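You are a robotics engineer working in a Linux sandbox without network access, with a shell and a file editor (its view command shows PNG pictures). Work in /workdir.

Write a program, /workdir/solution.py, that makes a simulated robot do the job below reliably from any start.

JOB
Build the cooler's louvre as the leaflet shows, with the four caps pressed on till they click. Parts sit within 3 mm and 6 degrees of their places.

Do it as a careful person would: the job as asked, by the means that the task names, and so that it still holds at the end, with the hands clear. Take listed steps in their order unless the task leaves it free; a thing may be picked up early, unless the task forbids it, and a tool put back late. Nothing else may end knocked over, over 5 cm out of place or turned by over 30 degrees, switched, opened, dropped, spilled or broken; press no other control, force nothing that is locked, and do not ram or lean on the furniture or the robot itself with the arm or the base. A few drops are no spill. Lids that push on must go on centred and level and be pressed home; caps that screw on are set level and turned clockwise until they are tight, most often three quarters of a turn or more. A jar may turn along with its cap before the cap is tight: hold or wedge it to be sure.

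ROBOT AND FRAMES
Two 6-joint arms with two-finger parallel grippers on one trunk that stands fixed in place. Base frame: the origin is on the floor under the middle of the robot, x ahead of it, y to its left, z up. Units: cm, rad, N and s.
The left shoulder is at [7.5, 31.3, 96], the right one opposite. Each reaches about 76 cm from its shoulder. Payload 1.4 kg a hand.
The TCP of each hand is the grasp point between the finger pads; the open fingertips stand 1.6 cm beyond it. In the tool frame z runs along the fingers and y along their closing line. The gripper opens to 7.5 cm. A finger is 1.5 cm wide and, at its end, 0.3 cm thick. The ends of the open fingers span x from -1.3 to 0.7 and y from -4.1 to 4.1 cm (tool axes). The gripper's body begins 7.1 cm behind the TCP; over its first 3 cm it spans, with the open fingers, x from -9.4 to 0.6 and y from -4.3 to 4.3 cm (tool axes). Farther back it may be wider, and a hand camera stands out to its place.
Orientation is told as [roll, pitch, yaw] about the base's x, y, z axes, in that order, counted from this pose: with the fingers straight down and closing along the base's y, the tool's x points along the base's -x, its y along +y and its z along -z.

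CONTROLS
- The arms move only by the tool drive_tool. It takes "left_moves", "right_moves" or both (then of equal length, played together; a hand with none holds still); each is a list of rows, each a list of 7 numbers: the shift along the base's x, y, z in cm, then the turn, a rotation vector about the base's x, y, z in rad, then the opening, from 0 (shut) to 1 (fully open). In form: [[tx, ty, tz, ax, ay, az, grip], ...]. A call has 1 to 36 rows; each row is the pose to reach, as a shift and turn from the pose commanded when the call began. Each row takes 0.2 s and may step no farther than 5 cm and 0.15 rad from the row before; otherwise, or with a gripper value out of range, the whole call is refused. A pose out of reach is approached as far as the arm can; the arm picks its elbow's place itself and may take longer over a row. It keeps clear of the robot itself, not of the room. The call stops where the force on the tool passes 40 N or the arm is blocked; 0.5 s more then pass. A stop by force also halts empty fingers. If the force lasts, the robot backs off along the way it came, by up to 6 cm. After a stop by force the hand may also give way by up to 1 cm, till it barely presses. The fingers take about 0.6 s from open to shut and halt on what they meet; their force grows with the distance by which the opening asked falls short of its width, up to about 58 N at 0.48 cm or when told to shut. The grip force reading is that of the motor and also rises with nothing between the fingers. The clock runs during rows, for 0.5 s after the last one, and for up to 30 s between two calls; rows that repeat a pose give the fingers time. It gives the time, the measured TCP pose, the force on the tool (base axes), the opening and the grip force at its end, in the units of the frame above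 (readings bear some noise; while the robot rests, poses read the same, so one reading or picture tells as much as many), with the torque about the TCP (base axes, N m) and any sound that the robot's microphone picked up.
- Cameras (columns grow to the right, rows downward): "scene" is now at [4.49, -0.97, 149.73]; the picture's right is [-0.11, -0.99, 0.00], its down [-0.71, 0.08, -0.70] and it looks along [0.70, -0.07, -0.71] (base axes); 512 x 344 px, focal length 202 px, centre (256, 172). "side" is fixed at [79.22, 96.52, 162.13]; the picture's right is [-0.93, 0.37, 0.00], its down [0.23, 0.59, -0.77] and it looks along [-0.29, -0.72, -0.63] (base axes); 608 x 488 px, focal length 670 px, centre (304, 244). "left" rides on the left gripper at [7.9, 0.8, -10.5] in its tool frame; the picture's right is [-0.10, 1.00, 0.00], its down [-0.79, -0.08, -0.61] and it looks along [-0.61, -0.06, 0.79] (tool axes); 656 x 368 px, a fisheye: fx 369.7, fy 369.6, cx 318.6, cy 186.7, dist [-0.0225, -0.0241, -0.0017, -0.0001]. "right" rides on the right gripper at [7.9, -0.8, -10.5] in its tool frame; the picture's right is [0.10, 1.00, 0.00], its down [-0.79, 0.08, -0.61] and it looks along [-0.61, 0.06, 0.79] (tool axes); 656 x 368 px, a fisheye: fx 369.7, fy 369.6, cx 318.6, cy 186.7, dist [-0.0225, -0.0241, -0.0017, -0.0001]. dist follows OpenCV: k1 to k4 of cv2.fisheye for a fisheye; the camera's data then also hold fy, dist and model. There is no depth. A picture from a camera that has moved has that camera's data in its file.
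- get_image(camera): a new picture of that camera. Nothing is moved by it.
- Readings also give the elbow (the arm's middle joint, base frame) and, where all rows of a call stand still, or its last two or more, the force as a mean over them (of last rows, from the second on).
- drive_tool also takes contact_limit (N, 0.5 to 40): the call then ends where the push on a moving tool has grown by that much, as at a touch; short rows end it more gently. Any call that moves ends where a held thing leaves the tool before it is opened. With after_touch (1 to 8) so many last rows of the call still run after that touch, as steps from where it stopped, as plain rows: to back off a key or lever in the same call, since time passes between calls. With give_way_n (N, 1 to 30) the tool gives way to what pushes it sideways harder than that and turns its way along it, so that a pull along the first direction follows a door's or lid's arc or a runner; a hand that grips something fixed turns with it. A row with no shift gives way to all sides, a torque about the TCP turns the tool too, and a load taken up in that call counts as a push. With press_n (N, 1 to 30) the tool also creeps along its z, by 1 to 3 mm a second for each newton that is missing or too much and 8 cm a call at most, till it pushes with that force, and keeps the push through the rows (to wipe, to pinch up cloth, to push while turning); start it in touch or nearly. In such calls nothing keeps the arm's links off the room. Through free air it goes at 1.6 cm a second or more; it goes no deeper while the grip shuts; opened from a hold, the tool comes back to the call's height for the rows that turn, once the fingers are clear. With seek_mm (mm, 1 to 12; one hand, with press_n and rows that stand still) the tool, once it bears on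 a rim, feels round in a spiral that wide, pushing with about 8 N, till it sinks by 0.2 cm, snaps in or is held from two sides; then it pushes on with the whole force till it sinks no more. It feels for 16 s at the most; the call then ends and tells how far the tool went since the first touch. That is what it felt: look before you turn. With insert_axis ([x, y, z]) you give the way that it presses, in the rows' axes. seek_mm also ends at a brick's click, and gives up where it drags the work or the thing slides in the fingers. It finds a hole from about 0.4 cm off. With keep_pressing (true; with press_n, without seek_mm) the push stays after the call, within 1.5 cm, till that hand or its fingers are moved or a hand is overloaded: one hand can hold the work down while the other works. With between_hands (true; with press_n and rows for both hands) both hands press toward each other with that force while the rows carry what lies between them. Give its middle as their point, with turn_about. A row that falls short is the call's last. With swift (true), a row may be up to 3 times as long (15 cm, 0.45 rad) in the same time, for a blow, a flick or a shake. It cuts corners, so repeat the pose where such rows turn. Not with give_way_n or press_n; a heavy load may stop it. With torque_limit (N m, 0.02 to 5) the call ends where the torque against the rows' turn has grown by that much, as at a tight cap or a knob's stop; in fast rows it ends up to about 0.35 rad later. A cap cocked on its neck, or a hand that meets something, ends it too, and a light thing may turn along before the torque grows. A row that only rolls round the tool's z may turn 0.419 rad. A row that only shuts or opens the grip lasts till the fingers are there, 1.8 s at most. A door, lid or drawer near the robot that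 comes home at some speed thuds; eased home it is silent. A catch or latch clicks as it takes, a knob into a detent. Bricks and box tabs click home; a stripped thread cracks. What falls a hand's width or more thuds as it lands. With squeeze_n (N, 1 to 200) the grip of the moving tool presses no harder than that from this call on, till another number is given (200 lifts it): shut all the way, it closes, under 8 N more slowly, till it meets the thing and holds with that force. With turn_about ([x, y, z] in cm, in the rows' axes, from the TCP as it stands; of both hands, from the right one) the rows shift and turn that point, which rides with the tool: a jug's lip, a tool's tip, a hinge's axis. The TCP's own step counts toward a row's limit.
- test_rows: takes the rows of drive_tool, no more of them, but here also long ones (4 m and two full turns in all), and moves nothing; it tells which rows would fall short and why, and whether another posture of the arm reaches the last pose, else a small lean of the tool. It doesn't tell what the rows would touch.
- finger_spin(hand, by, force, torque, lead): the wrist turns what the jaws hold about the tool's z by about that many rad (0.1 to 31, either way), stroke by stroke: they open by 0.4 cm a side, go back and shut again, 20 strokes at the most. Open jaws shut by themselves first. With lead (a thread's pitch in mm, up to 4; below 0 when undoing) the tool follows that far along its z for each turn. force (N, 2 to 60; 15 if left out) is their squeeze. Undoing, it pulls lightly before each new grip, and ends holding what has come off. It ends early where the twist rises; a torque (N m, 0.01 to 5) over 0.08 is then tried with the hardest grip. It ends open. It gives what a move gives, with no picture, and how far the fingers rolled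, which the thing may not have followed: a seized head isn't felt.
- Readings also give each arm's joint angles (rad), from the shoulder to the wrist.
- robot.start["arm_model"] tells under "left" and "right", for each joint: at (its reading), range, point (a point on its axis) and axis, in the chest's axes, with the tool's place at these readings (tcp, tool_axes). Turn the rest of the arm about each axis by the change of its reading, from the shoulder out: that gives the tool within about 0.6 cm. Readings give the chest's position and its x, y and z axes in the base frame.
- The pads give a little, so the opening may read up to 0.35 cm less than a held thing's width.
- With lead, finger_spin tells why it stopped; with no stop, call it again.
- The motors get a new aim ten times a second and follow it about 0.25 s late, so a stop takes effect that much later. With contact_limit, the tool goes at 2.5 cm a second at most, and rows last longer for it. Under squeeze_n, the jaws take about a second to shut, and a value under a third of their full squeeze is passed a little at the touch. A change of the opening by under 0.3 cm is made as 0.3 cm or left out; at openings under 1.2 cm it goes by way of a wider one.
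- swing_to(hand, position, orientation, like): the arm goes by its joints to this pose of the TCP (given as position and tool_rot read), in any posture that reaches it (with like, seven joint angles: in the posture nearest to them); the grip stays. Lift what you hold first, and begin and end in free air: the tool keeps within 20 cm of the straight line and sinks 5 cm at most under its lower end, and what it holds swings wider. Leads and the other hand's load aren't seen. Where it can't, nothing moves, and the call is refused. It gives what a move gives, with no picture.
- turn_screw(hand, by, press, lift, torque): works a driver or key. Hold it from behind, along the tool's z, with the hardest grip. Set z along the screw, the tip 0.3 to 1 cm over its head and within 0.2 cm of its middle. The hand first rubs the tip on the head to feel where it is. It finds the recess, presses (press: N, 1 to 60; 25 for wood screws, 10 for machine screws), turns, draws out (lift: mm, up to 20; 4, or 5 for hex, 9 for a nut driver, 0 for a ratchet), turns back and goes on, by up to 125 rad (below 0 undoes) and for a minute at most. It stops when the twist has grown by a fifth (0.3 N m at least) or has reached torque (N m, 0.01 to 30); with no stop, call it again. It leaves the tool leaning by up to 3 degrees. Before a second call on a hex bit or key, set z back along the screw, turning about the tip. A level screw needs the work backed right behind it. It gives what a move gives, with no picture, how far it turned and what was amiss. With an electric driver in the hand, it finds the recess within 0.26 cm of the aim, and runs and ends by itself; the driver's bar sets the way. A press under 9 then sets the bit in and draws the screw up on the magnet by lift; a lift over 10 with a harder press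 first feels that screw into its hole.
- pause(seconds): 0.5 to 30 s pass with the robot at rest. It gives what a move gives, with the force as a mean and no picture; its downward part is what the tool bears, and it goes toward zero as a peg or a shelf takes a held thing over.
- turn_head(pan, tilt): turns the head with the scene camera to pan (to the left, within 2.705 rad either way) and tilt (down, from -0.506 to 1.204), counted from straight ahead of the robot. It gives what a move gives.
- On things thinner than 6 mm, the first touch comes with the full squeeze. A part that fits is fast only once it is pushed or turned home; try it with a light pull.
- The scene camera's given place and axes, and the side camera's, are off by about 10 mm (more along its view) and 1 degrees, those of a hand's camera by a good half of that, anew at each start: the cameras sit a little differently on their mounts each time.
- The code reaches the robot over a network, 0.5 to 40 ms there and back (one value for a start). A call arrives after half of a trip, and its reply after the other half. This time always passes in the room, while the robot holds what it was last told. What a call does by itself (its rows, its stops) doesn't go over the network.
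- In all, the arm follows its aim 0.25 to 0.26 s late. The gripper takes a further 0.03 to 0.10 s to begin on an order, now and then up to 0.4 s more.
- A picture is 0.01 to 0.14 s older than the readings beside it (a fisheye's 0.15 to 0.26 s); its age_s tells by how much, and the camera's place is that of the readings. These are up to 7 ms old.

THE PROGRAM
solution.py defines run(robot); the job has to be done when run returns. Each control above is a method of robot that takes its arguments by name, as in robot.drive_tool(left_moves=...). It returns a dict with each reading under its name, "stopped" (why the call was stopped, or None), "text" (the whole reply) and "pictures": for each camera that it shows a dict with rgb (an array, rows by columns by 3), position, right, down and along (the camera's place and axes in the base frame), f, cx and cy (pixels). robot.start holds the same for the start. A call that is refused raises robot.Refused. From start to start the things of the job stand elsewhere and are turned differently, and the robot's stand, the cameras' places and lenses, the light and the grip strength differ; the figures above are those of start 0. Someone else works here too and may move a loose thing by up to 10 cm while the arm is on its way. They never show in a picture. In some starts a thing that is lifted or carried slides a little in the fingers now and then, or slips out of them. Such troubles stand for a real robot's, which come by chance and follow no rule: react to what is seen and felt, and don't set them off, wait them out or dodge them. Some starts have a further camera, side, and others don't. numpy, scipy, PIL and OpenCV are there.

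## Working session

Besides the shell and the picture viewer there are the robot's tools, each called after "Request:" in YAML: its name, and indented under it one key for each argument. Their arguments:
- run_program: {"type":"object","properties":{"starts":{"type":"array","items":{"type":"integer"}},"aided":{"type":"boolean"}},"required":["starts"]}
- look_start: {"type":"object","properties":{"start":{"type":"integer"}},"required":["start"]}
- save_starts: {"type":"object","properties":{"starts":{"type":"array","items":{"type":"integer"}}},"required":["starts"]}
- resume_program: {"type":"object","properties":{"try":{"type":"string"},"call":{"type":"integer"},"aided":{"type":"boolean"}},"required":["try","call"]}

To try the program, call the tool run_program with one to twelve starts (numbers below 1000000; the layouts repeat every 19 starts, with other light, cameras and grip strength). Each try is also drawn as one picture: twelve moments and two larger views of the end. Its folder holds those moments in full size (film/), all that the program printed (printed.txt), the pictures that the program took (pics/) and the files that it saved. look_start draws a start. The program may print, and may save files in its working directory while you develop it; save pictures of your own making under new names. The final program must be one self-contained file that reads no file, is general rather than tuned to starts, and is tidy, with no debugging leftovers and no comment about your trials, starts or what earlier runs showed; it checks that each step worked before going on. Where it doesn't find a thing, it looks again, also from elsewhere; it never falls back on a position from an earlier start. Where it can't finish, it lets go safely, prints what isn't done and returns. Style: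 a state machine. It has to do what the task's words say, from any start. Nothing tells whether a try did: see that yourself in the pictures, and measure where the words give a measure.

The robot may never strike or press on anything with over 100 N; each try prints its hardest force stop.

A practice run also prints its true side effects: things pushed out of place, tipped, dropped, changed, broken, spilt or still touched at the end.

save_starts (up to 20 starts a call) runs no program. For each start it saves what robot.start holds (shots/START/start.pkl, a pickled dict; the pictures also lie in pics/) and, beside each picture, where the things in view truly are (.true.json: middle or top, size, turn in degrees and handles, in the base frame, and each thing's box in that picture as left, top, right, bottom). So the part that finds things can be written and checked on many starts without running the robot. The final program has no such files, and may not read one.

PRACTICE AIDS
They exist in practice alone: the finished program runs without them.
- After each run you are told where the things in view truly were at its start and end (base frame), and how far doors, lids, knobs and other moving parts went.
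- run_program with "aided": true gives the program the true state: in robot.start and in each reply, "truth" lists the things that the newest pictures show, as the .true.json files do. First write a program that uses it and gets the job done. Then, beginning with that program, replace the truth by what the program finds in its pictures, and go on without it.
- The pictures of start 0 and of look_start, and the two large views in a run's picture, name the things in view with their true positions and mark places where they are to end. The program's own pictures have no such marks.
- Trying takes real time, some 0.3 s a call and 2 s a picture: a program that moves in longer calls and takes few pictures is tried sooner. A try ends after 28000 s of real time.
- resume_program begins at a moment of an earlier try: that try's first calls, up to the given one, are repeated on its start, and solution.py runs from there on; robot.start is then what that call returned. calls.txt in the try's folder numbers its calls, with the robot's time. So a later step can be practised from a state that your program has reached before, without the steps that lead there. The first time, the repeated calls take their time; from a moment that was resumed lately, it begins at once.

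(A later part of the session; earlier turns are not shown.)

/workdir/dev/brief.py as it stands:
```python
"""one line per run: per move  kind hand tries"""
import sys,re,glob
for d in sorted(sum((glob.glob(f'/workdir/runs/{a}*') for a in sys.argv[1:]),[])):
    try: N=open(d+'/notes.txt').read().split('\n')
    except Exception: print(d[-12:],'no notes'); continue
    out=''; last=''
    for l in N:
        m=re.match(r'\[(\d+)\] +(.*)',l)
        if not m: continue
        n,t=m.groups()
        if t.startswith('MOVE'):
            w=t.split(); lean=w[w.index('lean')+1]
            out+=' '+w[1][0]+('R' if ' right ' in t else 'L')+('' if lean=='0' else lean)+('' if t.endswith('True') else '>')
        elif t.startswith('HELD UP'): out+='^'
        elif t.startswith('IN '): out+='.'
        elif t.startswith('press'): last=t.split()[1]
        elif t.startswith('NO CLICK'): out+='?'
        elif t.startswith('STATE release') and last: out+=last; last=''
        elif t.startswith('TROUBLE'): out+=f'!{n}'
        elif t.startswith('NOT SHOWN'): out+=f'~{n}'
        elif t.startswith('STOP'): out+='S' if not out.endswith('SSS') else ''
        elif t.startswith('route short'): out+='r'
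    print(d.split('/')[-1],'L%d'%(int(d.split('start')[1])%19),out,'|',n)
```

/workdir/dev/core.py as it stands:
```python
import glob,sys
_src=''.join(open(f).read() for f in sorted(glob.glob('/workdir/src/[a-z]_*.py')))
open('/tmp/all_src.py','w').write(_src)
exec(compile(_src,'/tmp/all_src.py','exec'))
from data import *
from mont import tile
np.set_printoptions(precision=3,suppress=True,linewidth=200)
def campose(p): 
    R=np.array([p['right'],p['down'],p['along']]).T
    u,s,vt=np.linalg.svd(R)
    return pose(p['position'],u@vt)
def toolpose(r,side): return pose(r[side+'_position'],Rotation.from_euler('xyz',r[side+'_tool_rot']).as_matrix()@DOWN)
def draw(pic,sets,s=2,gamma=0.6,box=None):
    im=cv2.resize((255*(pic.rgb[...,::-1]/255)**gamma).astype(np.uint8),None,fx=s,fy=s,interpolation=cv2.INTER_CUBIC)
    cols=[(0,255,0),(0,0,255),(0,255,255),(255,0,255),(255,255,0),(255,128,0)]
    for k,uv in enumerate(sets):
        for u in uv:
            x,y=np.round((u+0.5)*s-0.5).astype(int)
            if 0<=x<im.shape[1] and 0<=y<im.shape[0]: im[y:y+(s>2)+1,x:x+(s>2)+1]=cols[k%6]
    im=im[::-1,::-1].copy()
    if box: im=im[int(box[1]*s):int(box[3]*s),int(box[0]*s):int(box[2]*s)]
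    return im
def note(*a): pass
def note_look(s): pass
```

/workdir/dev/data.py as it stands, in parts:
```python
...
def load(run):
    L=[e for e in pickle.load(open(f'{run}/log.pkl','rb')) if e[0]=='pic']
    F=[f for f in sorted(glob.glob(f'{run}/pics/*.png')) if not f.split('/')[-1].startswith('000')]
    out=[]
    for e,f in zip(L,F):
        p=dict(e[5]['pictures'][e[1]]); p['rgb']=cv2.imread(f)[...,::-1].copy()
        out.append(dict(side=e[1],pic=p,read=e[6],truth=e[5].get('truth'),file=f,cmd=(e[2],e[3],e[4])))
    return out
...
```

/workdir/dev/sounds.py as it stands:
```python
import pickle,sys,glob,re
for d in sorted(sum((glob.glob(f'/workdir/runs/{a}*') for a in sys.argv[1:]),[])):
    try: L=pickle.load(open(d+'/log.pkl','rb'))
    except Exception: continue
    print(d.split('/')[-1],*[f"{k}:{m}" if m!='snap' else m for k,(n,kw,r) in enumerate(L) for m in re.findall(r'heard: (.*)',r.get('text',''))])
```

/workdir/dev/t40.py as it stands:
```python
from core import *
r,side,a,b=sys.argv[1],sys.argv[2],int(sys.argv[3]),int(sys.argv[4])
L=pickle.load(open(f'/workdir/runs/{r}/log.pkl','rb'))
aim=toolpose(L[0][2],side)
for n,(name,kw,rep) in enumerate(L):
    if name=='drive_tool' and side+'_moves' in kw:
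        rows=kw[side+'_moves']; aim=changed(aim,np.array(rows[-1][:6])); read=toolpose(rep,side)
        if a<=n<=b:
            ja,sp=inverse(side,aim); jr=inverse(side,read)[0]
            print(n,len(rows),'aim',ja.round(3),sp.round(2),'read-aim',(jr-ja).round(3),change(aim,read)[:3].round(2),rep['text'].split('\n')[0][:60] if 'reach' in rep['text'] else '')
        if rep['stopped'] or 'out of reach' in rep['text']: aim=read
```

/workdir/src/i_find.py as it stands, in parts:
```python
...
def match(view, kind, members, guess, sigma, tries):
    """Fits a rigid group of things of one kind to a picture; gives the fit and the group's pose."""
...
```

Request:
run_program:
  starts: [166,167,168,169,170,182,183,175]

```text
start 166: the program ran to its end; ended at 1121 s after 490 calls; force stops 0; side effects: none; picture: runs/029_start166/film.png
truly, at the start (base frame, cm): vane middle [43.4, 44.7, 75.9], turned -76.0 degrees; vane middle [44.1, 42.0, 75.9], turned -76.0 degrees; vane middle [44.8, 39.3, 75.9], turned -76.0 degrees; vane middle [45.4, 36.6, 75.9], turned -76.0 degrees; vane middle [46.1, 33.8, 75.9], turned -76.0 degrees; vane middle [46.8, 31.1, 75.9], turned -76.0 degrees; vane middle [47.4, 28.4, 75.9], turned -76.0 degrees; vane middle [48.1, 25.7, 75.9], turned -76.0 degrees; link bar middle [38.4, 9.3, 75.7], turned -76.0 degrees; keeper strip middle [51.2, -29.2, 75.3], turned -89.0 degrees; keeper strip middle [56.6, -29.1, 75.3], turned -89.0 degrees; press cap middle [62.3, -18.7, 74.4], turned 15.0 degrees; press cap middle [39.7, -11.4, 74.4], turned -5.0 degrees; press cap middle [45.1, -34.1, 74.4], turned 157.0 degrees; press cap middle [71.2, -43.0, 74.4], turned -34.0 degrees; vane stand middle [45.8, 35.2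, 74.3], turned -76.0 degrees
truly, at the end (base frame, cm): vane middle [52.7, 1.4, 76.6], turned -91.0 degrees; vane middle [52.6, -4.2, 76.6], turned -91.0 degrees; vane middle [52.6, -7.0, 76.6], turned -91.0 degrees; vane middle [52.6, -1.4, 76.6], turned -91.0 degrees; vane middle [52.7, 4.2, 76.6], turned -91.0 degrees; vane middle [52.8, 7.0, 76.6], turned -91.0 degrees; vane middle [52.8, 9.8, 76.6], turned -91.0 degrees; vane middle [52.9, 12.6, 76.6], turned -91.0 degrees; link bar middle [52.7, 2.8, 78.0], turned -91.0 degrees; keeper strip middle [45.2, 2.9, 78.7], turned 89.0 degrees; keeper strip middle [60.3, 2.7, 78.7], turned -91.0 degrees; press cap middle [60.1, -9.5, 80.0], turned 12.0 degrees; press cap middle [60.5, 14.9, 80.0], turned 35.0 degrees; press cap middle [45.5, 15.1, 80.0], turned -149.0 degrees; press cap middle [45.1, -9.2, 80.0], turned 0.0 degrees; vane stand middle [45.8, 35.1, 74.3], turned -75.0 degrees
A step failed: the cap does not show under the hand.
A step failed: the cap is not where it was.
The louvre is built.

start 167: the program ran to its end; ended at 1075 s after 469 calls; force stops 0; side effects: none; picture: runs/029_start167/film.png
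truly, at the start (base frame, cm): vane middle [53.5, 38.7, 77.2], turned -82.0 degrees; vane middle [53.9, 35.9, 77.2], turned -82.0 degrees; vane middle [54.3, 33.1, 77.2], turned -82.0 degrees; vane middle [54.7, 30.4, 77.2], turned -82.0 degrees; vane middle [55.1, 27.6, 77.2], turned -82.0 degrees; vane middle [55.5, 24.8, 77.2], turned -82.0 degrees; vane middle [55.9, 22.0, 77.2], turned -82.0 degrees; vane middle [56.3, 19.3, 77.2], turned -82.0 degrees; link bar middle [40.4, -26.7, 77.0], turned 76.0 degrees; keeper strip middle [46.3, -33.3, 76.6], turned -92.0 degrees; keeper strip middle [51.7, -33.4, 76.6], turned -92.0 degrees; press cap middle [69.1, -18.6, 75.7], turned 96.0 degrees; press cap middle [40.9, -3.8, 75.7], turned 171.0 degrees; press cap middle [61.9, -21.6, 75.7], turned 53.0 degrees; press cap middle [67.4, -34.6, 75.7], turned -93.0 degrees; strip rest middle [49.0, -33.4, 75.5], turned -92.0 degrees
truly, at the end (base frame, cm): vane middle [55.8, -8.4, 78.0], turned -92.0 degrees; vane middle [55.7, -11.2, 78.0], turned -93.0 degrees; vane middle [56.0, -5.6, 78.0], turned -92.0 degrees; vane middle [56.1, -2.8, 78.0], turned -92.0 degrees; vane middle [56.2, 0.0, 78.0], turned -92.0 degrees; vane middle [56.4, 2.7, 78.0], turned -93.0 degrees; vane middle [56.5, 5.6, 78.0], turned -92.0 degrees; vane middle [56.6, 8.4, 78.0], turned -92.0 degrees; link bar middle [56.2, -1.4, 79.4], turned 87.0 degrees; keeper strip middle [48.6, -1.2, 80.0], turned 87.0 degrees; keeper strip middle [63.6, -1.8, 80.0], turned -93.0 degrees; press cap middle [48.1, -13.3, 81.3], turned 97.0 degrees; press cap middle [64.2, 10.4, 81.3], turned -160.0 degrees; press cap middle [49.2, 11.1, 81.3], turned 83.0 degrees; press cap middle [63.1, -14.0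, 81.3], turned -82.0 degrees; strip rest middle [49.0, -33.4, 75.5], turned -92.0 degrees
The louvre is built.

start 168: the program ran to its end; ended at 1194 s after 535 calls; force stops 0; side effects: none; picture: runs/029_start168/film.png
truly, at the start (base frame, cm): vane middle [56.1, 38.4, 77.1], turned -113.0 degrees; vane middle [55.0, 35.8, 77.1], turned -113.0 degrees; vane middle [53.9, 33.2, 77.1], turned -113.0 degrees; vane middle [52.8, 30.6, 77.1], turned -113.0 degrees; vane middle [51.7, 28.1, 77.1], turned -113.0 degrees; vane middle [50.6, 25.5, 77.1], turned -113.0 degrees; vane middle [49.5, 22.9, 77.1], turned -113.0 degrees; vane middle [48.4, 20.3, 77.1], turned -113.0 degrees; link bar middle [39.0, -29.7, 76.9], turned 86.0 degrees; keeper strip middle [52.9, -37.4, 76.5], turned -82.0 degrees; keeper strip middle [58.3, -36.7, 76.5], turned -82.0 degrees; press cap middle [69.7, -36.0, 75.6], turned -88.0 degrees; press cap middle [68.6, -30.8, 75.6], turned 46.0 degrees; press cap middle [45.6, -22.3, 75.6], turned 172.0 degrees; press cap middle [72.7, -19.8, 75.6], turned -109.0 degrees; strip rest middle [55.6, -37.1, 75.4], turned -82.0 degrees
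truly, at the end (base frame, cm): vane middle [56.0, 5.2, 77.9], turned -93.0 degrees; vane middle [55.8, 2.4, 77.9], turned -93.0 degrees; vane middle [55.6, -0.3, 77.9], turned -93.0 degrees; vane middle [55.5, -3.1, 77.9], turned -93.0 degrees; vane middle [55.3, -5.9, 77.9], turned -93.0 degrees; vane middle [55.1, -8.7, 77.9], turned -93.0 degrees; vane middle [55.0, -11.6, 77.9], turned -93.0 degrees; vane middle [54.8, -14.4, 77.9], turned -93.0 degrees; link bar middle [55.4, -4.5, 79.3], turned 87.0 degrees; keeper strip middle [47.9, -4.2, 79.9], turned 86.0 degrees; keeper strip middle [62.8, -5.0, 79.9], turned -93.0 degrees; press cap middle [62.2, -17.2, 81.2], turned -83.0 degrees; press cap middle [48.6, 8.0, 81.2], turned 91.0 degrees; press cap middle [63.6, 7.2, 81.2], turned -155.0 degrees; press cap middle [47.2, -16.3, 81.2], turned -105.0 degrees; vane stand middle [52.0, 28.7, 75.6], turned -112.0 degrees
The louvre is built.

start 169: the program ran to its end; ended at 1468 s after 685 calls; force stops 0; side effects: none; picture: runs/029_start169/film.png
truly, at the start (base frame, cm): vane middle [48.2, 37.8, 77.2], turned -93.0 degrees; vane middle [48.0, 35.0, 77.2], turned -93.0 degrees; vane middle [47.9, 32.2, 77.2], turned -93.0 degrees; vane middle [47.8, 29.4, 77.2], turned -93.0 degrees; vane middle [47.6, 26.6, 77.2], turned -93.0 degrees; vane middle [47.5, 23.8, 77.2], turned -93.0 degrees; vane middle [47.4, 21.0, 77.2], turned -93.0 degrees; vane middle [47.2, 18.2, 77.2], turned -93.0 degrees; link bar middle [46.5, -39.6, 77.0], turned 117.0 degrees; keeper strip middle [58.4, -32.0, 76.6], turned -106.0 degrees; keeper strip middle [63.6, -33.5, 76.6], turned -106.0 degrees; press cap middle [75.3, -14.8, 75.7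], turned 38.0 degrees; press cap middle [47.6, -20.4, 75.7], turned 75.0 degrees; vane stand middle [47.7, 28.0, 75.7], turned -93.0 degrees; strip rest middle [61.0, -32.8, 75.5], turned -106.0 degrees
truly, at the end (base frame, cm): vane middle [56.7, 6.1, 78.0], turned -86.0 degrees; vane middle [57.0, 0.5, 78.0], turned -86.0 degrees; vane middle [57.4, -5.1, 78.0], turned -86.0 degrees; vane middle [57.7, -10.7, 78.0], turned -86.0 degrees; vane middle [57.5, -7.9, 78.0], turned -86.0 degrees; vane middle [57.2, -2.3, 78.0], turned -86.0 degrees; vane middle [56.9, 3.3, 78.0], turned -87.0 degrees; vane middle [56.5, 8.9, 78.0], turned -86.0 degrees; link bar middle [57.2, -0.9, 79.4], turned 93.0 degrees; keeper strip middle [64.6, -0.4, 80.0], turned -87.0 degrees; keeper strip middle [49.6, -1.2, 80.0], turned -86.0 degrees; press cap middle [50.4, -13.5, 81.3], turned -154.0 degrees; press cap middle [48.9, 10.9, 81.3], turned 74.0 degrees; press cap middle [65.4, -12.6, 81.3], turned 87.0 degrees; press cap middle [63.9, 11.8, 81.3], turned 119.0 degrees; vane stand middle [47.7, 27.9, 75.7], turned -92.0 degrees
The louvre is built.

start 170: the program ran to its end; ended at 4234 s after 1568 calls; force stops 0; side effects: none; picture: runs/029_start170/film.png
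truly, at the start (base frame, cm): vane middle [51.0, 27.4, 77.2], turned -99.0 degrees; vane middle [50.6, 24.7, 77.2], turned -99.0 degrees; vane middle [50.1, 21.9, 77.2], turned -99.0 degrees; vane middle [49.7, 19.1, 77.2], turned -99.0 degrees; vane middle [49.2, 16.4, 77.2], turned -99.0 degrees; vane middle [48.8, 13.6, 77.2], turned -99.0 degrees; vane middle [48.3, 10.8, 77.2], turned -99.0 degrees; vane middle [47.9, 8.1, 77.2], turned -99.0 degrees; link bar middle [41.5, -31.7, 77.0], turned -105.0 degrees; keeper strip middle [52.9, -43.7, 76.6], turned -92.0 degrees; keeper strip middle [58.3, -43.9, 76.6], turned -92.0 degrees; press cap middle [70.1, -5.4, 75.7], turned -101.0 degrees; press cap middle [49.2, -63.3, 75.7], turned -151.0 degrees; press cap middle [67.1, -38.0, 75.7], turned 118.0 degrees; press cap middle [64.2, -32.8, 75.7], turned -67.0 degrees; strip rest middle [55.6, -43.8, 75.5], turned -92.0 degrees
truly, at the end (base frame, cm): vane middle [57.5, -5.0, 78.0], turned -93.0 degrees; vane middle [57.2, -10.6, 78.0], turned -93.0 degrees; vane middle [57.0, -13.4, 78.0], turned -93.0 degrees; vane middle [57.3, -7.8, 78.0], turned -93.0 degrees; vane middle [57.6, -2.2, 78.0], turned -93.0 degrees; vane middle [56.9, -16.1, 78.0], turned -93.0 degrees; vane middle [56.7, -18.9, 78.0], turned -93.0 degrees; vane middle [56.6, -21.7, 78.0], turned -93.0 degrees; link bar middle [57.1, -11.9, 79.4], turned -93.0 degrees; keeper strip middle [49.6, -11.7, 80.0], turned 87.0 degrees; keeper strip middle [64.5, -12.3, 80.0], turned -93.0 degrees; press cap middle [65.2, -0.1, 81.3], turned -85.0 degrees; press cap middle [50.2, 0.6, 81.3], turned -80.0 degrees; press cap middle [64.0, -24.5, 81.3], turned 125.0 degrees; press cap middle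 [62.3, -42.6, 75.7], turned -69.0 degrees; strip rest middle [55.6, -43.8, 75.5], turned -92.0 degrees
A step failed: the fingers missed the cap.
A step failed: the cap is not where it was.
A step failed: the fingers can't get at the cap.
A step failed: the fingers can't get at the cap.
A step failed: the fingers can't get at the cap.
A step failed: the fingers can't get at the cap.
A step failed: the fingers can't get at the cap.
A step failed: the fingers can't get at the cap.
A step failed: the fingers can't get at the cap.
A step failed: the fingers can't get at the cap.
A step failed: the fingers can't get at the cap.
A step failed: the fingers can't get at the cap.
A step failed: the fingers can't get at the cap.
A step failed: the fingers can't get at the cap.
A step failed: the fingers can't get at the cap.
A step failed: the fingers can't get at the cap.
Not done: 1 x cap

start 182: the program ran to its end; ended at 1264 s after 571 calls; force stops 0; side effects: none; picture: runs/029_start182/film.png
truly, at the start (base frame, cm): vane middle [50.5, 43.1, 76.0], turned -84.0 degrees; vane middle [50.8, 40.3, 76.0], turned -84.0 degrees; vane middle [51.1, 37.6, 76.0], turned -84.0 degrees; vane middle [51.4, 34.8, 76.0], turned -84.0 degrees; vane middle [51.7, 32.0, 76.0], turned -84.0 degrees; vane middle [52.0, 29.2, 76.0], turned -84.0 degrees; vane middle [52.3, 26.4, 76.0], turned -84.0 degrees; vane middle [52.6, 23.6, 76.0], turned -84.0 degrees; link bar middle [46.2, -25.8, 75.8], turned 99.0 degrees; keeper strip middle [56.2, -34.1, 75.4], turned -85.0 degrees; keeper strip middle [61.6, -33.6, 75.4], turned -85.0 degrees; press cap middle [42.7, 3.4, 74.5], turned 2.0 degrees; press cap middle [69.8, -31.1, 74.5], turned -112.0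 degrees; press cap middle [72.4, -5.1, 74.5], turned -78.0 degrees; strip rest middle [58.9, -33.9, 74.3], turned -85.0 degrees; vane stand middle [51.5, 33.4, 74.4], turned -84.0 degrees
truly, at the end (base frame, cm): vane middle [55.3, 8.7, 76.8], turned -84.0 degrees; vane middle [55.8, 3.1, 76.8], turned -84.0 degrees; vane middle [56.7, -5.3, 76.8], turned -84.0 degrees; vane middle [57.0, -8.0, 76.8], turned -84.0 degrees; vane middle [56.4, -2.5, 76.8], turned -84.0 degrees; vane middle [56.1, 0.3, 76.8], turned -84.0 degrees; vane middle [55.6, 5.9, 76.8], turned -84.0 degrees; vane middle [55.0, 11.5, 76.8], turned -84.0 degrees; link bar middle [56.0, 1.8, 78.2], turned 96.0 degrees; keeper strip middle [63.4, 2.5, 78.8], turned 96.0 degrees; keeper strip middle [48.5, 0.9, 78.8], turned -84.0 degrees; press cap middle [62.3, 14.6, 80.1], turned 29.0 degrees; press cap middle [47.3, 13.1, 80.1], turned -16.0 degrees; press cap middle [64.7, -9.7, 80.1], turned -105.0 degrees; press cap middle [49.8, -11.2, 80.1], turned -69.0 degrees; vane stand middle [51.5, 33.6, 74.4], turned -83.0 degrees
The louvre is built.

start 183: the program ran to its end; ended at 1287 s after 544 calls; force stops 0; side effects: none; picture: runs/029_start183/film.png
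truly, at the start (base frame, cm): vane middle [55.5, 42.6, 76.7], turned -93.0 degrees; vane middle [55.4, 39.8, 76.7], turned -93.0 degrees; vane middle [55.2, 37.0, 76.7], turned -93.0 degrees; vane middle [55.1, 34.2, 76.7], turned -93.0 degrees; vane middle [54.9, 31.4, 76.7], turned -93.0 degrees; vane middle [54.8, 28.6, 76.7], turned -93.0 degrees; vane middle [54.6, 25.8, 76.7], turned -93.0 degrees; vane middle [54.5, 23.0, 76.7], turned -93.0 degrees; link bar middle [40.3, -37.8, 76.5], turned -94.0 degrees; keeper strip middle [46.8, -37.3, 76.1], turned -105.0 degrees; keeper strip middle [52.1, -38.7, 76.1], turned -105.0 degrees; press cap middle [68.5, -20.0, 75.2], turned -128.0 degrees; press cap middle [47.9, -20.3, 75.2], turned 39.0 degrees; press cap middle [65.3, -15.0, 75.2], turned -144.0 degrees; press cap middle [60.3, -51.7, 75.2], turned 154.0 degrees; strip rest middle [49.4, -38.0, 75.0], turned -105.0 degrees
truly, at the end (base frame, cm): vane middle [54.9, 8.1, 77.5], turned -94.0 degrees; vane middle [54.7, 5.3, 77.5], turned -94.0 degrees; vane middle [54.5, 2.5, 77.5], turned -94.0 degrees; vane middle [54.1, -3.1, 77.5], turned -94.0 degrees; vane middle [53.7, -8.7, 77.5], turned -94.0 degrees; vane middle [53.5, -11.5, 77.5], turned -94.0 degrees; vane middle [53.9, -5.9, 77.5], turned -94.0 degrees; vane middle [54.3, -0.3, 77.5], turned -94.0 degrees; link bar middle [54.2, -1.7, 78.9], turned -94.0 degrees; keeper strip middle [61.6, -2.1, 79.5], turned -94.0 degrees; keeper strip middle [46.7, -1.1, 79.5], turned -94.0 degrees; press cap middle [45.9, -13.3, 80.8], turned -119.0 degrees; press cap middle [47.6, 11.0, 80.8], turned 73.0 degrees; press cap middle [62.5, 10.0, 80.8], turned -84.0 degrees; press cap middle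 [60.8, -14.4, 80.8], turned 178.0 degrees; strip rest middle [49.8, -38.1, 75.0], turned -105.0 degrees
A step failed: the keeper strip slipped out of the fingers.
A step failed: the cap does not show under the hand.
A step failed: the cap is not where it was.
The louvre is built.

start 175: the program ran to its end; ended at 1138 s after 499 calls; force stops 0; side effects: none; picture: runs/029_start175/film.png
truly, at the start (base frame, cm): vane middle [54.0, 42.9, 76.4], turned -96.0 degrees; vane middle [53.7, 40.1, 76.4], turned -96.0 degrees; vane middle [53.4, 37.3, 76.4], turned -96.0 degrees; vane middle [53.1, 34.5, 76.4], turned -96.0 degrees; vane middle [52.8, 31.8, 76.4], turned -96.0 degrees; vane middle [52.5, 29.0, 76.4], turned -96.0 degrees; vane middle [52.2, 26.2, 76.4], turned -96.0 degrees; vane middle [51.9, 23.4, 76.4], turned -96.0 degrees; link bar middle [38.7, -22.0, 76.2], turned 67.0 degrees; keeper strip middle [47.8, -30.6, 75.8], turned -86.0 degrees; keeper strip middle [53.2, -30.1, 75.8], turned -86.0 degrees; press cap middle [66.8, 0.2, 74.9], turned 141.0 degrees; press cap middle [54.7, -13.1, 74.9], turned 155.0 degrees; press cap middle [37.7, -8.9, 74.9], turned 115.0 degrees; press cap middle [62.6, -30.5, 74.9], turned 71.0 degrees; louvre frame middle [53.7, 3.8, 77.8], turned -93.0 degrees
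truly, at the end (base frame, cm): vane middle [54.2, 13.7, 77.2], turned -93.0 degrees; vane middle [54.0, 10.8, 77.2], turned -93.0 degrees; vane middle [53.9, 8.0, 77.2], turned -93.0 degrees; vane middle [53.8, 5.2, 77.2], turned -93.0 degrees; vane middle [53.6, 2.4, 77.2], turned -93.0 degrees; vane middle [53.5, -0.3, 77.2], turned -93.0 degrees; vane middle [53.4, -3.2, 77.2], turned -93.0 degrees; vane middle [53.2, -5.9, 77.2], turned -92.0 degrees; link bar middle [53.7, 3.9, 78.6], turned 87.0 degrees; keeper strip middle [46.1, 4.3, 79.2], turned 87.0 degrees; keeper strip middle [61.1, 3.4, 79.2], turned -93.0 degrees; press cap middle [61.7, 15.7, 80.5], turned 146.0 degrees; press cap middle [45.6, -8.0, 80.5], turned 87.0 degrees; press cap middle [46.7, 16.4, 80.5], turned 153.0 degrees; press cap middle [60.5, -8.7, 80.5], turned 84.0 degrees; strip rest middle [50.5, -30.3, 74.7], turned -86.0 degrees
The louvre is built.
```

```bash
cd /workdir/dev && cp ../solution.py ../keep/sol_029.py; python3 brief.py 029 | cut -c1-330; python3 sounds.py 029; grep -n "MOVE\|TROUBLE\|STOP\|STROKE\|found\|shut" ../runs/029_start170/notes.txt | grep -v "vane\|shut 0.2" | cut -c1-200 | head -44
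```

```text
029_start166 L14  vL. vL. vL. vL. vL. vL. vL. vL. lL. kR-35. kR. cL.15 cR!361 cR!367 cR.25 cR.25 cR.20 | 490
029_start167 L15  vL. vL. vL. vL^. vL. vL. vL. vL. lR. kR-35. kR. cL.15 cR.15 cR.15 cR.15 | 469
029_start168 L16  vL^^. vR. vL. vL. vL. vL. vL. vL. vL. lR. kR-35. kR. cL.25 cR.20 cR..15 cR.20 | 535
029_start169 L17  kR>. vL. vR. vL. vL. vL. vL. vL. vL. vL. lR. kR-35. kR-35. cL.15 cR.20 cR.25 cL.15 | 685
029_start170 L18  kR>. cR>. vR. vR. vR. vL. vR. vL. vL. vL. vL. lR. kR-35. kR. cR.20 cR..25 cR!552 cR.15S cR!597 cR!680 cR!749 cR!817 cR!885 cR!953 cR!1021 cR!1089 cR!1157 cR!1225 cR!1293 cR!1361 cR!1429 cR!1497 cR!1565 | 1568
029_start175 L4  cL>. vL. vL^. vL. vL. vL. vL. vL. vL. lR. kR-35. kR. cL.20 cL.15 cR^.25 cR.25 | 499
029_start182 L11  kR>. vL. vR. vL. vL. vL. vL. vL. vL^. vL. lR. kR35. kR-35. cL.15 cR.15 cR.20 cR^10 | 571
029_start183 L12  cR>. vL. vL. vL. vL. vL. vL. vL. vL. lR. kR-35S!301 kR-35. kR. cL!380 cL!384 cL.25 cR.25 cR.15 cR.25 | 544
029_start166 snap snap snap snap
029_start167 snap snap snap snap
029_start168 snap snap snap snap
029_start169 snap snap snap snap
029_start170 snap snap snap
029_start175 snap snap snap snap
029_start182 snap snap snap snap
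029_start183 snap snap snap snap
12:[18] found [8, 2, 1, 4] [ 63.33 -32.95]q0.95/262 c0.98 [ 65.91 -38.24]q0.95/257 c0.96 [69.19 -5.8 ]q0.90/111 c0.97 [ 47.62 -63.48]q0.90/243 c0.81
14:[18] MOVE keeper strip right 7.30 lean 0 tilt -0.00 [ 51.43 -43.61] [ 51.43 -43.61] False
22:[24] shut 1.31 27.20 [-0.01  0.04  0.15  0.   -0.   -0.01]
24:[25] STROKE inf [69.19 -5.8 ] 6.52 -78.90 7.50 75.00
55:[81] MOVE cap right 1.84 lean 0 tilt 48.00 [ 70.63 -13.07] [ 41. -10.] False
63:[91] shut 1.48 28.30 [-0.03 -0.02  0.01  0.01 -0.   -0.  ]
299:[345] MOVE link bar right 0.97 lean 0 tilt 25.00 [ 40.28 -31.59] [ 56.31 -12.01] True
307:[352] shut 1.93 29.10 [ 0.   -0.04  0.2   0.   -0.   -0.  ]
328:[386] MOVE keeper strip right 4.73 lean -35 tilt -0.00 [ 56.9  -43.97] [ 63.8  -12.52] True
336:[392] shut 1.62 29.00 [-0.16  0.1  -0.19  0.01  0.01 -0.  ]
357:[422] MOVE keeper strip right 1.26 lean 0 tilt -0.00 [ 51.43 -43.59] [ 48.83 -11.5 ] True
365:[430] shut 1.31 26.10 [ 0.05  0.02  0.26  0.01 -0.   -0.01]
384:[461] MOVE cap right 1.53 lean 0 tilt 48.00 [ 41.04 -10.  ] [64.63 -0.35] True
392:[468] shut 1.48 27.70 [ 0.05 -0.02  0.04  0.    0.   -0.01]
413:[492] MOVE cap right 0.72 lean 0 tilt 20.00 [ 47.62 -63.48] [49.66  0.67] True
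421:[500] shut 1.48 29.10 [-0.06 -0.03  0.2   0.   -0.   -0.  ]
452:[541] MOVE cap right 0.88 lean 0 tilt 30.00 [ 63.33 -32.95] [ 62.97 -24.69] True
461:[550] shut 0.00 0.00 [ 0.03 -0.01  0.3   0.   -0.   -0.  ]
462:[552] TROUBLE the fingers missed the cap
465:[553] MOVE cap right 1.03 lean 0 tilt 35.00 [ 65.91 -38.24] [ 62.97 -24.69] True
476:[561] shut 1.48 28.20 [ 0.04 -0.09  0.24  0.   -0.01 -0.  ]
499:[588] STOP right None time_s: 1315.6
507:[591] MOVE cap right 0.91 lean 0 tilt 25.00 [ 62.98 -33.  ] [ 48.   -23.67] True
511:[597] TROUBLE the cap is not where it was
544:[616] found [8, 2, 1, 4] [ 62.97 -24.69]q0.95/257 c0.96 [64.63 -0.35]q0.90/111 c0.97 [49.66  0.67]q0.90/243 c0.81 [ 61.08 -42.88]q0.96/260 c0.96
546:[616] MOVE cap right 0.75 lean 0 tilt 25.00 [ 61.08 -42.88] [ 48.   -23.67] True
569:[680] TROUBLE the fingers can't get at the cap
572:[681] MOVE cap right 1.27 lean 0 tilt 35.00 [ 61.16 -42.3 ] [ 48.   -23.67] True
596:[749] TROUBLE the fingers can't get at the cap
599:[750] MOVE cap right 1.49 lean 0 tilt 40.00 [ 61.03 -42.39] [ 48.   -23.67] True
623:[817] TROUBLE the fingers can't get at the cap
626:[818] MOVE cap right 1.68 lean 0 tilt 45.00 [ 61.03 -42.25] [ 48.   -23.67] True
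650:[885] TROUBLE the fingers can't get at the cap
653:[886] MOVE cap right 1.82 lean 0 tilt 48.00 [ 60.98 -42.31] [ 48.   -23.67] True
677:[953] TROUBLE the fingers can't get at the cap
680:[954] MOVE cap right 1.88 lean 0 tilt 51.00 [ 61.05 -42.3 ] [ 48.   -23.67] True
704:[1021] TROUBLE the fingers can't get at the cap
707:[1022] MOVE cap right 2.05 lean 0 tilt 54.00 [ 61.04 -42.32] [ 48.   -23.67] True
731:[1089] TROUBLE the fingers can't get at the cap
734:[1090] MOVE cap right 2.23 lean 0 tilt 20.00 [ 60.7  -42.87] [ 48.   -23.67] True
758:[1157] TROUBLE the fingers can't get at the cap
761:[1158] MOVE cap right 2.51 lean 0 tilt 25.00 [ 60.99 -42.72] [ 48.   -23.67] True
785:[1225] TROUBLE the fingers can't get at the cap
788:[1226] MOVE cap right 2.64 lean 0 tilt 30.00 [ 60.98 -42.68] [ 48.   -23.67] True
```

```bash
cd /workdir/dev && grep -n "TROUBLE the keeper" -B22 -A40 ../runs/029_start183/notes.txt | grep -v "left_\|STATE" | cut -c1-190
```

```text
259-[286] lower 0.11 [-0.   -0.04 -0.05 -0.01  0.    0.  ] [-0.2  0.5  2.2]
260-[287] lower 0.00 [-0.02 -0.04 -0.05 -0.    0.    0.  ] [0.  0.9 2.9]
261-[289]   look r:F0.74/625 L0.46/1094 t0.84/300 l:F0.79/700 L0.74/970 t0.89/214 c0.45 x [ 0.   -0.02  0.05 -0.02 -0.05  0.    0.    0.01  0.02]
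262-[289] IN [-0.   -0.08 -0.07 -0.03  0.    0.  ] [0.  0.9 2.9]
264-[293]   look r:F0.78/658 L0.76/1120 t0.86/309 l:F0.79/700 L0.72/1103 t0.82/252 c0.36 x [ 0.04  0.06 -0.04  0.01  0.01 -0.01 -0.02 -0.03 -0.1 ]
265-[293] LEFT link bar [-0.03 -0.01 -0.1   0.01  0.    0.  ]
267-[293] MOVE keeper strip right 4.76 lean -35 tilt 8.18 [ 50.83 -35.73] [63.95 -0.07] True
269-[295]   look r:F0.00/0 L0.00/0 t0.96/460 c1.00 x [-0.06 -0.05 -0.07 -0.09 -0.02 -0.01]
270-[295] take right keeper strip [ 1.21 -0.44 -2.51 -0.    0.    0.  ]
271-[297] home 2 [0.   0.01 0.02]
272-[298]   look r:F0.00/0 L0.00/0 t0.95/491 c1.00 x [ 0.01  0.01 -0.01  0.02 -0.02 -0.  ]
273-[298] take right keeper strip [ 0.04  0.02 -0.03  0.   -0.   -0.  ]
274-[299] down [ 0.3  -0.07 -0.12  0.   -0.01  0.  ] [-5.8  1.9  7.3]
275-[300] shut 1.63 26.30 [-0.24  0.    0.01  0.01  0.01 -0.  ]
276-[301] STOP right stopped in row 7 (right hand): the held thing left the tool; the commanded pose is now the measured one time_s: 665.9
281:[301] TROUBLE the keeper strip slipped out of the fingers
285-[320]   try keeper strip [ 52.8  -36.    75.27] 1.00 [ 53.26 -36.3   75.22] 0.90 1236 1.20
286-[320]   try keeper strip [ 52.8  -36.    74.07] 1.00 [ 53.81 -36.54  74.37] 0.87 1229 1.16
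287-[320]   try keeper strip [ 52.31 -35.9   75.97] 0.00 [ 52.68 -36.13  75.62] 0.60 1257 0.90
288-[320]   try keeper strip [ 78.   -23.2   75.27] 1.00 [ 79.64 -21.22  75.37] 0.44 1309 0.44
289-[320]   try keeper strip [ 78.   -23.2   74.07] 1.00 [ 80.41 -20.    74.25] 0.42 1307 0.44
290-[320]   try keeper strip [ 77.5  -23.17  75.97] 0.00 [ 77.65 -21.39  76.83] 0.28 1356 0.42
291-[320]   try keeper strip [76.8  -8.   75.27] 1.00 [76.6  -9.02 75.27] 0.28 1342 0.32
292-[320]   try keeper strip [76.8  -8.   74.07] 1.00 [77.51 -7.96 74.22] 0.29 1340 0.33
293-[320]   try keeper strip [76.31 -8.1  75.97] 0.00 [76.32 -9.49 75.79] 0.30 1380 0.34
294-[320] found [8, 2, 1, 4] [ 71.86 -17.26]q0.93/255 c0.98 [ 51.11 -18.73]q0.90/250 c0.98 [41.03 -0.  ]q0.89/210 c0.93 [ 65.05 -49.48]q0.87/256 c0.85
296-[320] MOVE keeper strip right 4.79 lean -35 tilt 8.18 [ 53.26 -36.3 ] [63.95 -0.07] True
298-[322]   look r:F0.00/0 L0.00/0 t0.96/466 c1.00 x [-0.03 -0.02 -0.04 -0.03 -0.02 -0.  ]
299-[322] take right keeper strip [ 1.17 -0.22 -2.61  0.   -0.01 -0.01]
300-[324] home 2 [0.05 0.03 0.05]
301-[325]   look r:F0.00/0 L0.00/0 t0.95/490 c1.00 x [-0.01 -0.01 -0.01 -0.01 -0.   -0.  ]
302-[325] take right keeper strip [-0.05 -0.05 -0.07  0.01  0.    0.  ]
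303-[326] down [ 0.36 -0.02 -0.14  0.01 -0.01  0.  ] [-5.3  2.2  7.5]
304-[327] shut 1.63 26.20 [-0.15 -0.02 -0.15  0.01  0.01  0.  ]
306-[332]   look r:F0.81/255 L0.42/1011 t0.87/359 l:F0.78/700 L0.81/1282 t0.90/286 c1.00 x [ 0.19 -0.02  0.15  0.05  0.11  0.07  0.11 -0.05 -0.11]
308-[335] home 3 [0.04 0.02 0.02]
309-[337]   look r:F0.84/180 L0.37/924 t0.83/354 l:F0.78/700 L0.80/1282 t0.82/285 c1.00 x [ 0.04 -0.05 -0.05  0.03 -0.01  0.   -0.03  0.01  0.  ]
310-[337] line keeper strip [-0.09 -0.06  0.09 -0.01 -0.    0.  ] [0.1 0.  0.9]
311-[339] home 2 [0.04 0.01 0.07]
312-[341]   look r:F0.80/179 L0.40/920 t0.83/355 l:F0.80/700 L0.81/1281 t0.81/285 c1.00 x [-0.   -0.01  0.02 -0.04  0.01 -0.03 -0.05 -0.   -0.  ]
313-[341] line keeper strip [-0.04 -0.01  0.03 -0.01 -0.01 -0.  ] [-1.  -0.9 -0.9]
314-[342] lower 0.38 [-0.03  0.02  0.33 -0.    0.    0.  ] [-0.8 -0.4  0.6]
315-[343] lower 0.00 [-0.02 -0.    0.04 -0.    0.   -0.  ] [0.8 0.7 0.5]
316-[345]   look r:F0.74/158 L0.47/833 t0.88/356 l:F0.77/629 L0.83/1255 t0.91/291 c1.00 x [-0.02  0.   -0.05 -0.05 -0.07 -0.04  0.02  0.01  0.03]
317-[345] IN [ 0.01  0.03  1.31 -0.01  0.   -0.  ] [0.8 0.7 0.5]
319-[349]   look r:F0.76/248 L0.51/1033 t0.90/353 l:F0.76/603 L0.82/1276 t0.96/475 c1.00 x [-0.05  0.09  0.08 -0.    0.03  0.06 -0.   -0.   -0.01]
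320-[349] LEFT keeper strip [-0.   -0.01 -0.01 -0.01  0.   -0.  ]
```

```bash
cd /workdir/dev && cat t43.py t44.py
```

```text
import sys,re,glob
for d in sorted(sum((glob.glob(f'/workdir/runs/{a}*') for a in sys.argv[1:]),[])):
    try: N=open(d+'/notes.txt').read().split('\n')
    except Exception: continue
    out=[];on=False
    for l in N:
        w=l.replace('[',' ').replace(']',' ').split()
        if len(w)<2: continue
        if w[1]=='MOVE':
            on='lean 35' in l or 'lean -35' in l
            if on: out.append('| '+w[w.index('lean')+1]+'/'+w[w.index('tilt')+1][:-3])
        if on and w[1]=='down': out.append(f'd{float(w[4]):.2f} F{float(w[10]):.0f}')
        if on and w[1]=='shut': out.append(f'w{w[2]} z{float(w[6]):.2f}')
    print(d[-8:],*out)
from core import *
import glob
for d in sorted(sum((glob.glob(f'/workdir/runs/{a}*') for a in sys.argv[1:]),[])):
    S=pickle.load(open(d+'/snaps.pkl','rb')); out=[]; seq=[]
    for n in sorted(S):
        g=[(t[3],S[n]['hands'][t[2]=='right']['width']) for t in S[n]['things'] if t[0]=='keeper strip' and t[2]]
        if g and g[0][1]>1.45: seq.append(g[0][0])
        elif seq:
            f=lambda G: f"{1.6-apply(G,np.array([np.clip(inv(G)[0,3]+1.6*inv(G)[0,2],-13,13),0,.5]))[2]:.2f}/{np.degrees(np.arctan2(abs(G[1,2]),abs(G[1,1]))):.0f}"
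            out.append(f(seq[0])+'>'+f(seq[-1])); seq=[]
    if out: print(d[-4:],*out)
```

```bash
cd /workdir/dev && sed -n 452,464p ../runs/029_start170/notes.txt | cut -c1-170; sed -n 546,570p ../runs/029_start170/notes.txt | cut -c1-170; python3 t40.py 029_start170 right 617 630
```

```text
[541] MOVE cap right 0.88 lean 0 tilt 30.00 [ 63.33 -32.95] [ 62.97 -24.69] True
[541] STATE take
[543]   look r:F0.82/150 L0.51/508 t0.96/100 c0.94 x [-0.17  0.29 -0.29 -0.35 -0.05 -0.  ]
[543] take right cap [-0.31 -0.3  -2.79 -0.    0.01 -0.  ]
[546] home 3 [0.05 0.08 0.04]
[547]   look r:F0.82/147 L0.68/426 t0.12/101 c0.00 x [ 0.04  0.01  0.07 -0.04 -0.19  0.02]
[548]   look r:F0.80/147 L0.69/425 t0.18/87 c0.00 x [ 0.07  0.01  0.08  1.34 -0.84  0.38]
[548] take right cap [ 0.05 -0.08 -0.04  0.    0.    0.  ]
[549] down [ 0.11 -0.03  0.13  0.   -0.01 -0.  ] [-0.6  0.1 -0.8]
[550] shut 0.00 0.00 [ 0.03 -0.01  0.3   0.   -0.   -0.  ]
[552] TROUBLE the fingers missed the cap
[552] STATE back_off
[553] STATE choose
[616] MOVE cap right 0.75 lean 0 tilt 25.00 [ 61.08 -42.88] [ 48.   -23.67] True
[616] STATE take
[618]   look r:F0.72/54 L0.51/65 t0.94/100 c1.00 x [-0.06  0.3  -0.17 -0.13  0.18 -0.02]
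[618] take right cap [ 1.72  0.06 -0.14 -0.    0.    0.  ]
[626] home 8 [1.89 0.13 2.2 ]
[627]   look r:F0.78/42 L0.84/46 t0.67/101 c1.00 x [-0.14  0.28 -0.    0.05  0.24 -0.04]
[627] take right cap [ 1.81  0.1   2.1   0.   -0.    0.01]
[635] home 8 [1.86 0.1  2.12]
[636]   look r:F0.75/43 L0.85/49 t0.65/100 c1.00 x [-0.02  0.06  0.01  0.    0.09  0.  ]
[636] take right cap [ 1.85  0.14  2.13  0.01 -0.    0.  ]
[644] home 8 [1.82 0.05 2.11]
[645]   look r:F0.78/45 L0.79/50 t0.66/101 c1.00 x [-0.01 -0.    0.    0.04 -0.02 -0.  ]
[645] take right cap [ 1.84  0.03  2.11  0.   -0.    0.  ]
[653] home 8 [2.02 0.07 2.14]
[654]   look r:F0.80/45 L0.79/49 t0.69/101 c1.00 x [-0.03  0.06 -0.05  0.09  0.06 -0.03]
[654] take right cap [ 2.1   0.05  2.06  0.   -0.01  0.01]
[662] home 8 [1.98 0.07 2.01]
[663]   look r:F0.78/45 L0.76/49 t0.68/100 c1.00 x [ 0.04 -0.01  0.02  0.02 -0.02 -0.02]
[663] take right cap [ 2.03  0.06  2.02 -0.   -0.01 -0.  ]
[671] home 8 [1.87 0.07 2.06]
[672]   look r:F0.78/42 L0.81/48 t0.69/100 c1.00 x [-0.03  0.05  0.1  -0.09  0.06  0.  ]
[672] take right cap [ 1.72  0.11  2.14 -0.   -0.    0.  ]
[680] home 8 [1.86 0.09 2.13]
[680] TROUBLE the fingers can't get at the cap
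[680] STATE back_off
617 17 aim [-0.219  1.072  0.652  0.92   0.015  0.051] 2.72 read-aim [-0.015 -0.063  0.202 -0.14   0.012  0.003] [-1.71 -0.32 -1.99] 
619 15 aim [-0.221  1.105  0.696  0.848  0.015  0.054] 3.09 read-aim [-0.015 -0.061  0.187 -0.131  0.01   0.006] [-1.71 -0.32 -1.62] 
620 14 aim [-0.221  1.105  0.696  0.848  0.015  0.054] 3.09 read-aim [-0.013 -0.061  0.188 -0.13   0.005  0.005] [-1.73 -0.31 -1.63] 
621 14 aim [-0.221  1.105  0.696  0.848  0.015  0.054] 3.09 read-aim [-0.014 -0.059  0.18  -0.114  0.011  0.007] [-1.9  -0.21 -1.64] 
622 14 aim [-0.221  1.105  0.696  0.848  0.015  0.054] 3.09 read-aim [-0.013 -0.061  0.187 -0.124  0.008  0.007] [-1.83 -0.25 -1.63] 
623 14 aim [-0.221  1.105  0.696  0.848  0.015  0.054] 3.09 read-aim [-0.015 -0.063  0.192 -0.131  0.012  0.005] [-1.78 -0.27 -1.62] 
624 14 aim [-0.221  1.105  0.696  0.848  0.015  0.054] 3.09 read-aim [-0.011 -0.059  0.186 -0.129  0.003  0.004] [-1.68 -0.22 -1.64] 
625 14 aim [-0.221  1.105  0.696  0.848  0.015  0.054] 3.09 read-aim [-0.013 -0.055  0.176 -0.12   0.007  0.005] [-1.69 -0.27 -1.63] 
626 14 aim [-0.221  1.105  0.696  0.848  0.015  0.054] 3.09 read-aim [-0.015 -0.06   0.186 -0.126  0.013  0.007] [-1.76 -0.29 -1.64] 
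628 14 aim [-0.224  1.1    0.711  0.835  0.022  0.06 ] 3.23 read-aim [-0.013 -0.06   0.182 -0.121  0.008  0.008] [-1.77 -0.22 -1.52] 
629 14 aim [-0.224  1.1    0.711  0.835  0.022  0.06 ] 3.23 read-aim [-0.014 -0.055  0.171 -0.117  0.008  0.009] [-1.67 -0.31 -1.54] 
630 14 aim [-0.224  1.1    0.711  0.835  0.022  0.06 ] 3.23 read-aim [-0.013 -0.061  0.184 -0.123  0.007  0.006] [-1.8  -0.27 -1.55] 
```

```bash
cd /workdir/dev && python3 t40.py 029_start170 right 583 596 | cut -c1-150; python3 - <<'E'
import pickle,glob,re,collections
C=collections.Counter(); ex={}
for d in sorted(glob.glob('/workdir/runs/0*_start*')):
    try: L=pickle.load(open(d+'/log.pkl','rb'))
    except Exception: continue
    for k,(name,kw,r) in enumerate(L):
        t=r.get('text','')
        for l in t.split('\n'):
            if name=='drive_tool' and not re.match(r'(left|right)_|time_s|chest|head pan|heard',l):
                key=re.sub(r'-?[\d.]+','#',l).replace('left','X').replace('right','X')[:330]+' | '+str(bool(r.get('stopped')))
                C[key]+=1; ex.setdefault(key,[]).append((d[-12:],k))
for k,v in C.most_common(): print(v,k,ex[k][-4:])
E
```

```text
584 5 aim [ 0.11   0.955  0.959  0.676 -0.041 -0.062] 5.81 read-aim [-0.003 -0.033 -0.026 -0.035  0.001  0.   ] [2.02 0.1  3.05] 
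585 5 aim [ 0.11   0.99   0.981  0.712 -0.04  -0.062] 6.08 read-aim [-0.002 -0.064 -0.05  -0.071  0.002 -0.001] [4.17 0.37 5.7 ] 
586 5 aim [ 0.11   1.025  1.002  0.748 -0.039 -0.061] 6.35 read-aim [-0.002 -0.095 -0.07  -0.106  0.001 -0.002] [6.35 0.59 7.99] 
587 7 aim [ 0.11   0.948  0.954  0.67  -0.041 -0.062] 5.76 read-aim [-0.001 -0.025 -0.021 -0.032 -0.001 -0.003] [1.7  0.14 2.46] 
588 2 aim [ 0.11   0.948  0.954  0.67  -0.041 -0.062] 5.76 read-aim [-0.002 -0.027 -0.02  -0.038 -0.001 -0.002] [1.83 0.09 2.59] time_s: 1315.6
589 6 aim [ 0.112  0.88   0.857  0.754 -0.047 -0.06 ] 4.66 read-aim [-0.001 -0.045  0.203 -0.143  0.003 -0.004] [-2.05 -0.21 -3.13] 
592 12 aim [-0.026  1.019  0.63   1.086  0.007  0.034] 2.54 read-aim [-0.007 -0.076  0.229 -0.149  0.01  -0.   ] [-1.8  -0.16 -2.18] Traceback (most recent call last):
  File "<stdin>", line 6, in <module>
ValueError: too many values to unpack (expected 3)
```

```bash
cd /workdir/dev && python3 t43.py 027 028 029; python3 t44.py 027 028 029 | tr '\n' ';'; echo; python3 t44.py 023 024 025 | tr '\n' ';'
```

```text
start152 | -35/-0 d-0.23 F2 w1.61 z-0.08 | 35/-0 d-0.21 F4 w1.61 z-0.08
start153 | -35/24 d-0.14 F2 w1.63 z0.05
start156 | -35/16 d-0.10 F8 w1.64 z-0.16
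start157 | 35/8 d-0.20 F1 w1.62 z-0.20 | -35/-0 d0.15 F2 w0.00 z0.14 | 35/16 d0.21 F0 w0.00 z-0.09
start158 | 35/-0 d-0.26 F4 w1.62 z-0.18
start159 | 35/-0 d-0.21 F3 w1.62 z-0.12
start160 | -35/16 d-0.08 F2 w1.62 z-0.17
_start89 | -35/16 d-0.05 F4 w1.62 z-0.03
start154 | -35/8 d-0.19 F1 w1.62 z-0.24
start155 | -35/-0 d-0.18 F2 w1.62 z-0.00
start161 | -35/24 d-0.08 F2 w1.62 z-0.00
start162 | -35/-16 d-0.31 F1 w1.62 z-0.34 | -35/8 d-0.21 F2 w1.62 z-0.03 | -35/-0 d-0.16 F1 w1.62 z-0.31
start163 | 35/-8 d-0.29 F3 w1.61 z-0.14 | 35/-8 d-0.31 F2 w0.94 z-0.46 | 35/-8 | 35/-0 d-0.67 F4 d-0.83 F1 d-0.63 F3 w0.00 z-0.27 | 35/-8 d-1.43 F5 d-1.44 F3 | 35/8 d-1.30 F2 d-1.31 F2 d-1.25 F2
start164
start165 | -35/16 d-0.01 F5 w1.62 z-0.14
start176 | 35/8 d-0.22 F2 w1.64 z0.01 | 35/16 d-0.14 F4 w1.64 z0.03
start166 | -35/8 d-0.34 F-0 w1.62 z-0.05
start167 | -35/16 d-0.06 F8 w1.63 z0.09
start168 | -35/8 d-0.17 F3 w1.61 z-0.06
start169 | -35/16 d-0.13 F1 w1.62 z0.03 | -35/-0 d-0.19 F0 w1.62 z-0.18
start170 | -35/-0 d-0.14 F5 w1.62 z-0.19
start175 | -35/16 d-0.24 F2 w1.62 z-0.25
start182 | 35/-8 d-0.28 F1 w1.62 z-0.10 | -35/-0 d-0.17 F2 w1.62 z-0.31
start183 | -35/8 d-0.12 F7 w1.63 z0.01 | -35/8 d-0.14 F8 w1.63 z-0.15
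t152 0.67/35>0.64/34 0.76/35>0.54/34;t153 0.45/35>0.41/34;t156 0.38/36>0.25/35;t157 0.48/35>0.13/34;t158 0.64/36>0.52/36;t159 0.70/35>0.52/34;t160 0.52/35>0.29/38;rt89 0.54/36>0.40/36;t154 0.59/36>0.33/33;t155 0.80/35>0.77/34;t161 0.48/35>0.42/35;t162 0.35/36>0.06/35 0.70/35>0.70/34 0.73/36>0.41/37;t165 0.53/36>0.26/35;t176 0.65/35>0.58/34 0.57/35>0.53/35;t166 0.65/35>0.64/35;t167 0.57/35>0.55/34;t168 0.66/35>0.75/33;t169 0.55/36>0.51/36 0.73/36>0.51/35;t170 0.66/36>0.48/35;t175 0.48/36>0.37/34;t182 0.66/36>0.45/34 0.68/36>0.41/37;t183 0.56/35>0.44/33;
t105 0.15/35>0.16/32 0.44/36>0.18/38;t106 0.38/35>0.37/34;t108 0.21/35>0.35/33;t112 0.23/35>0.34/33;t113 0.57/35>0.60/35;t119 0.24/35>0.09/35 0.38/35>0.37/36;t121 0.49/35>0.42/36;rt98 0.58/35>0.67/35 0.40/36>0.23/36;t103 0.28/35>0.07/33 0.45/36>0.32/38;t104 0.15/35>0.11/35;t114 0.37/36>0.06/37 0.28/36>0.20/35 0.50/35>0.59/35;t115 0.23/35>0.25/34 0.44/35>0.27/37;t124 0.20/35>0.08/37 0.39/35>0.41/36 0.49/35>0.60/35;t131 0.15/36>0.05/40 0.09/35>0.12/34 0.55/35>0.54/35;t138 0.35/35>0.32/34 0.49/35>0.46/34;t107 0.44/35>0.47/34;t109 0.43/35>0.45/33;t110 0.25/35>0.34/33;t116 0.48/35>0.56/34 0.46/35>0.31/37;t117 0.44/35>0.52/34 0.43/35>0.32/36;t140 0.52/35>0.35/37;
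```

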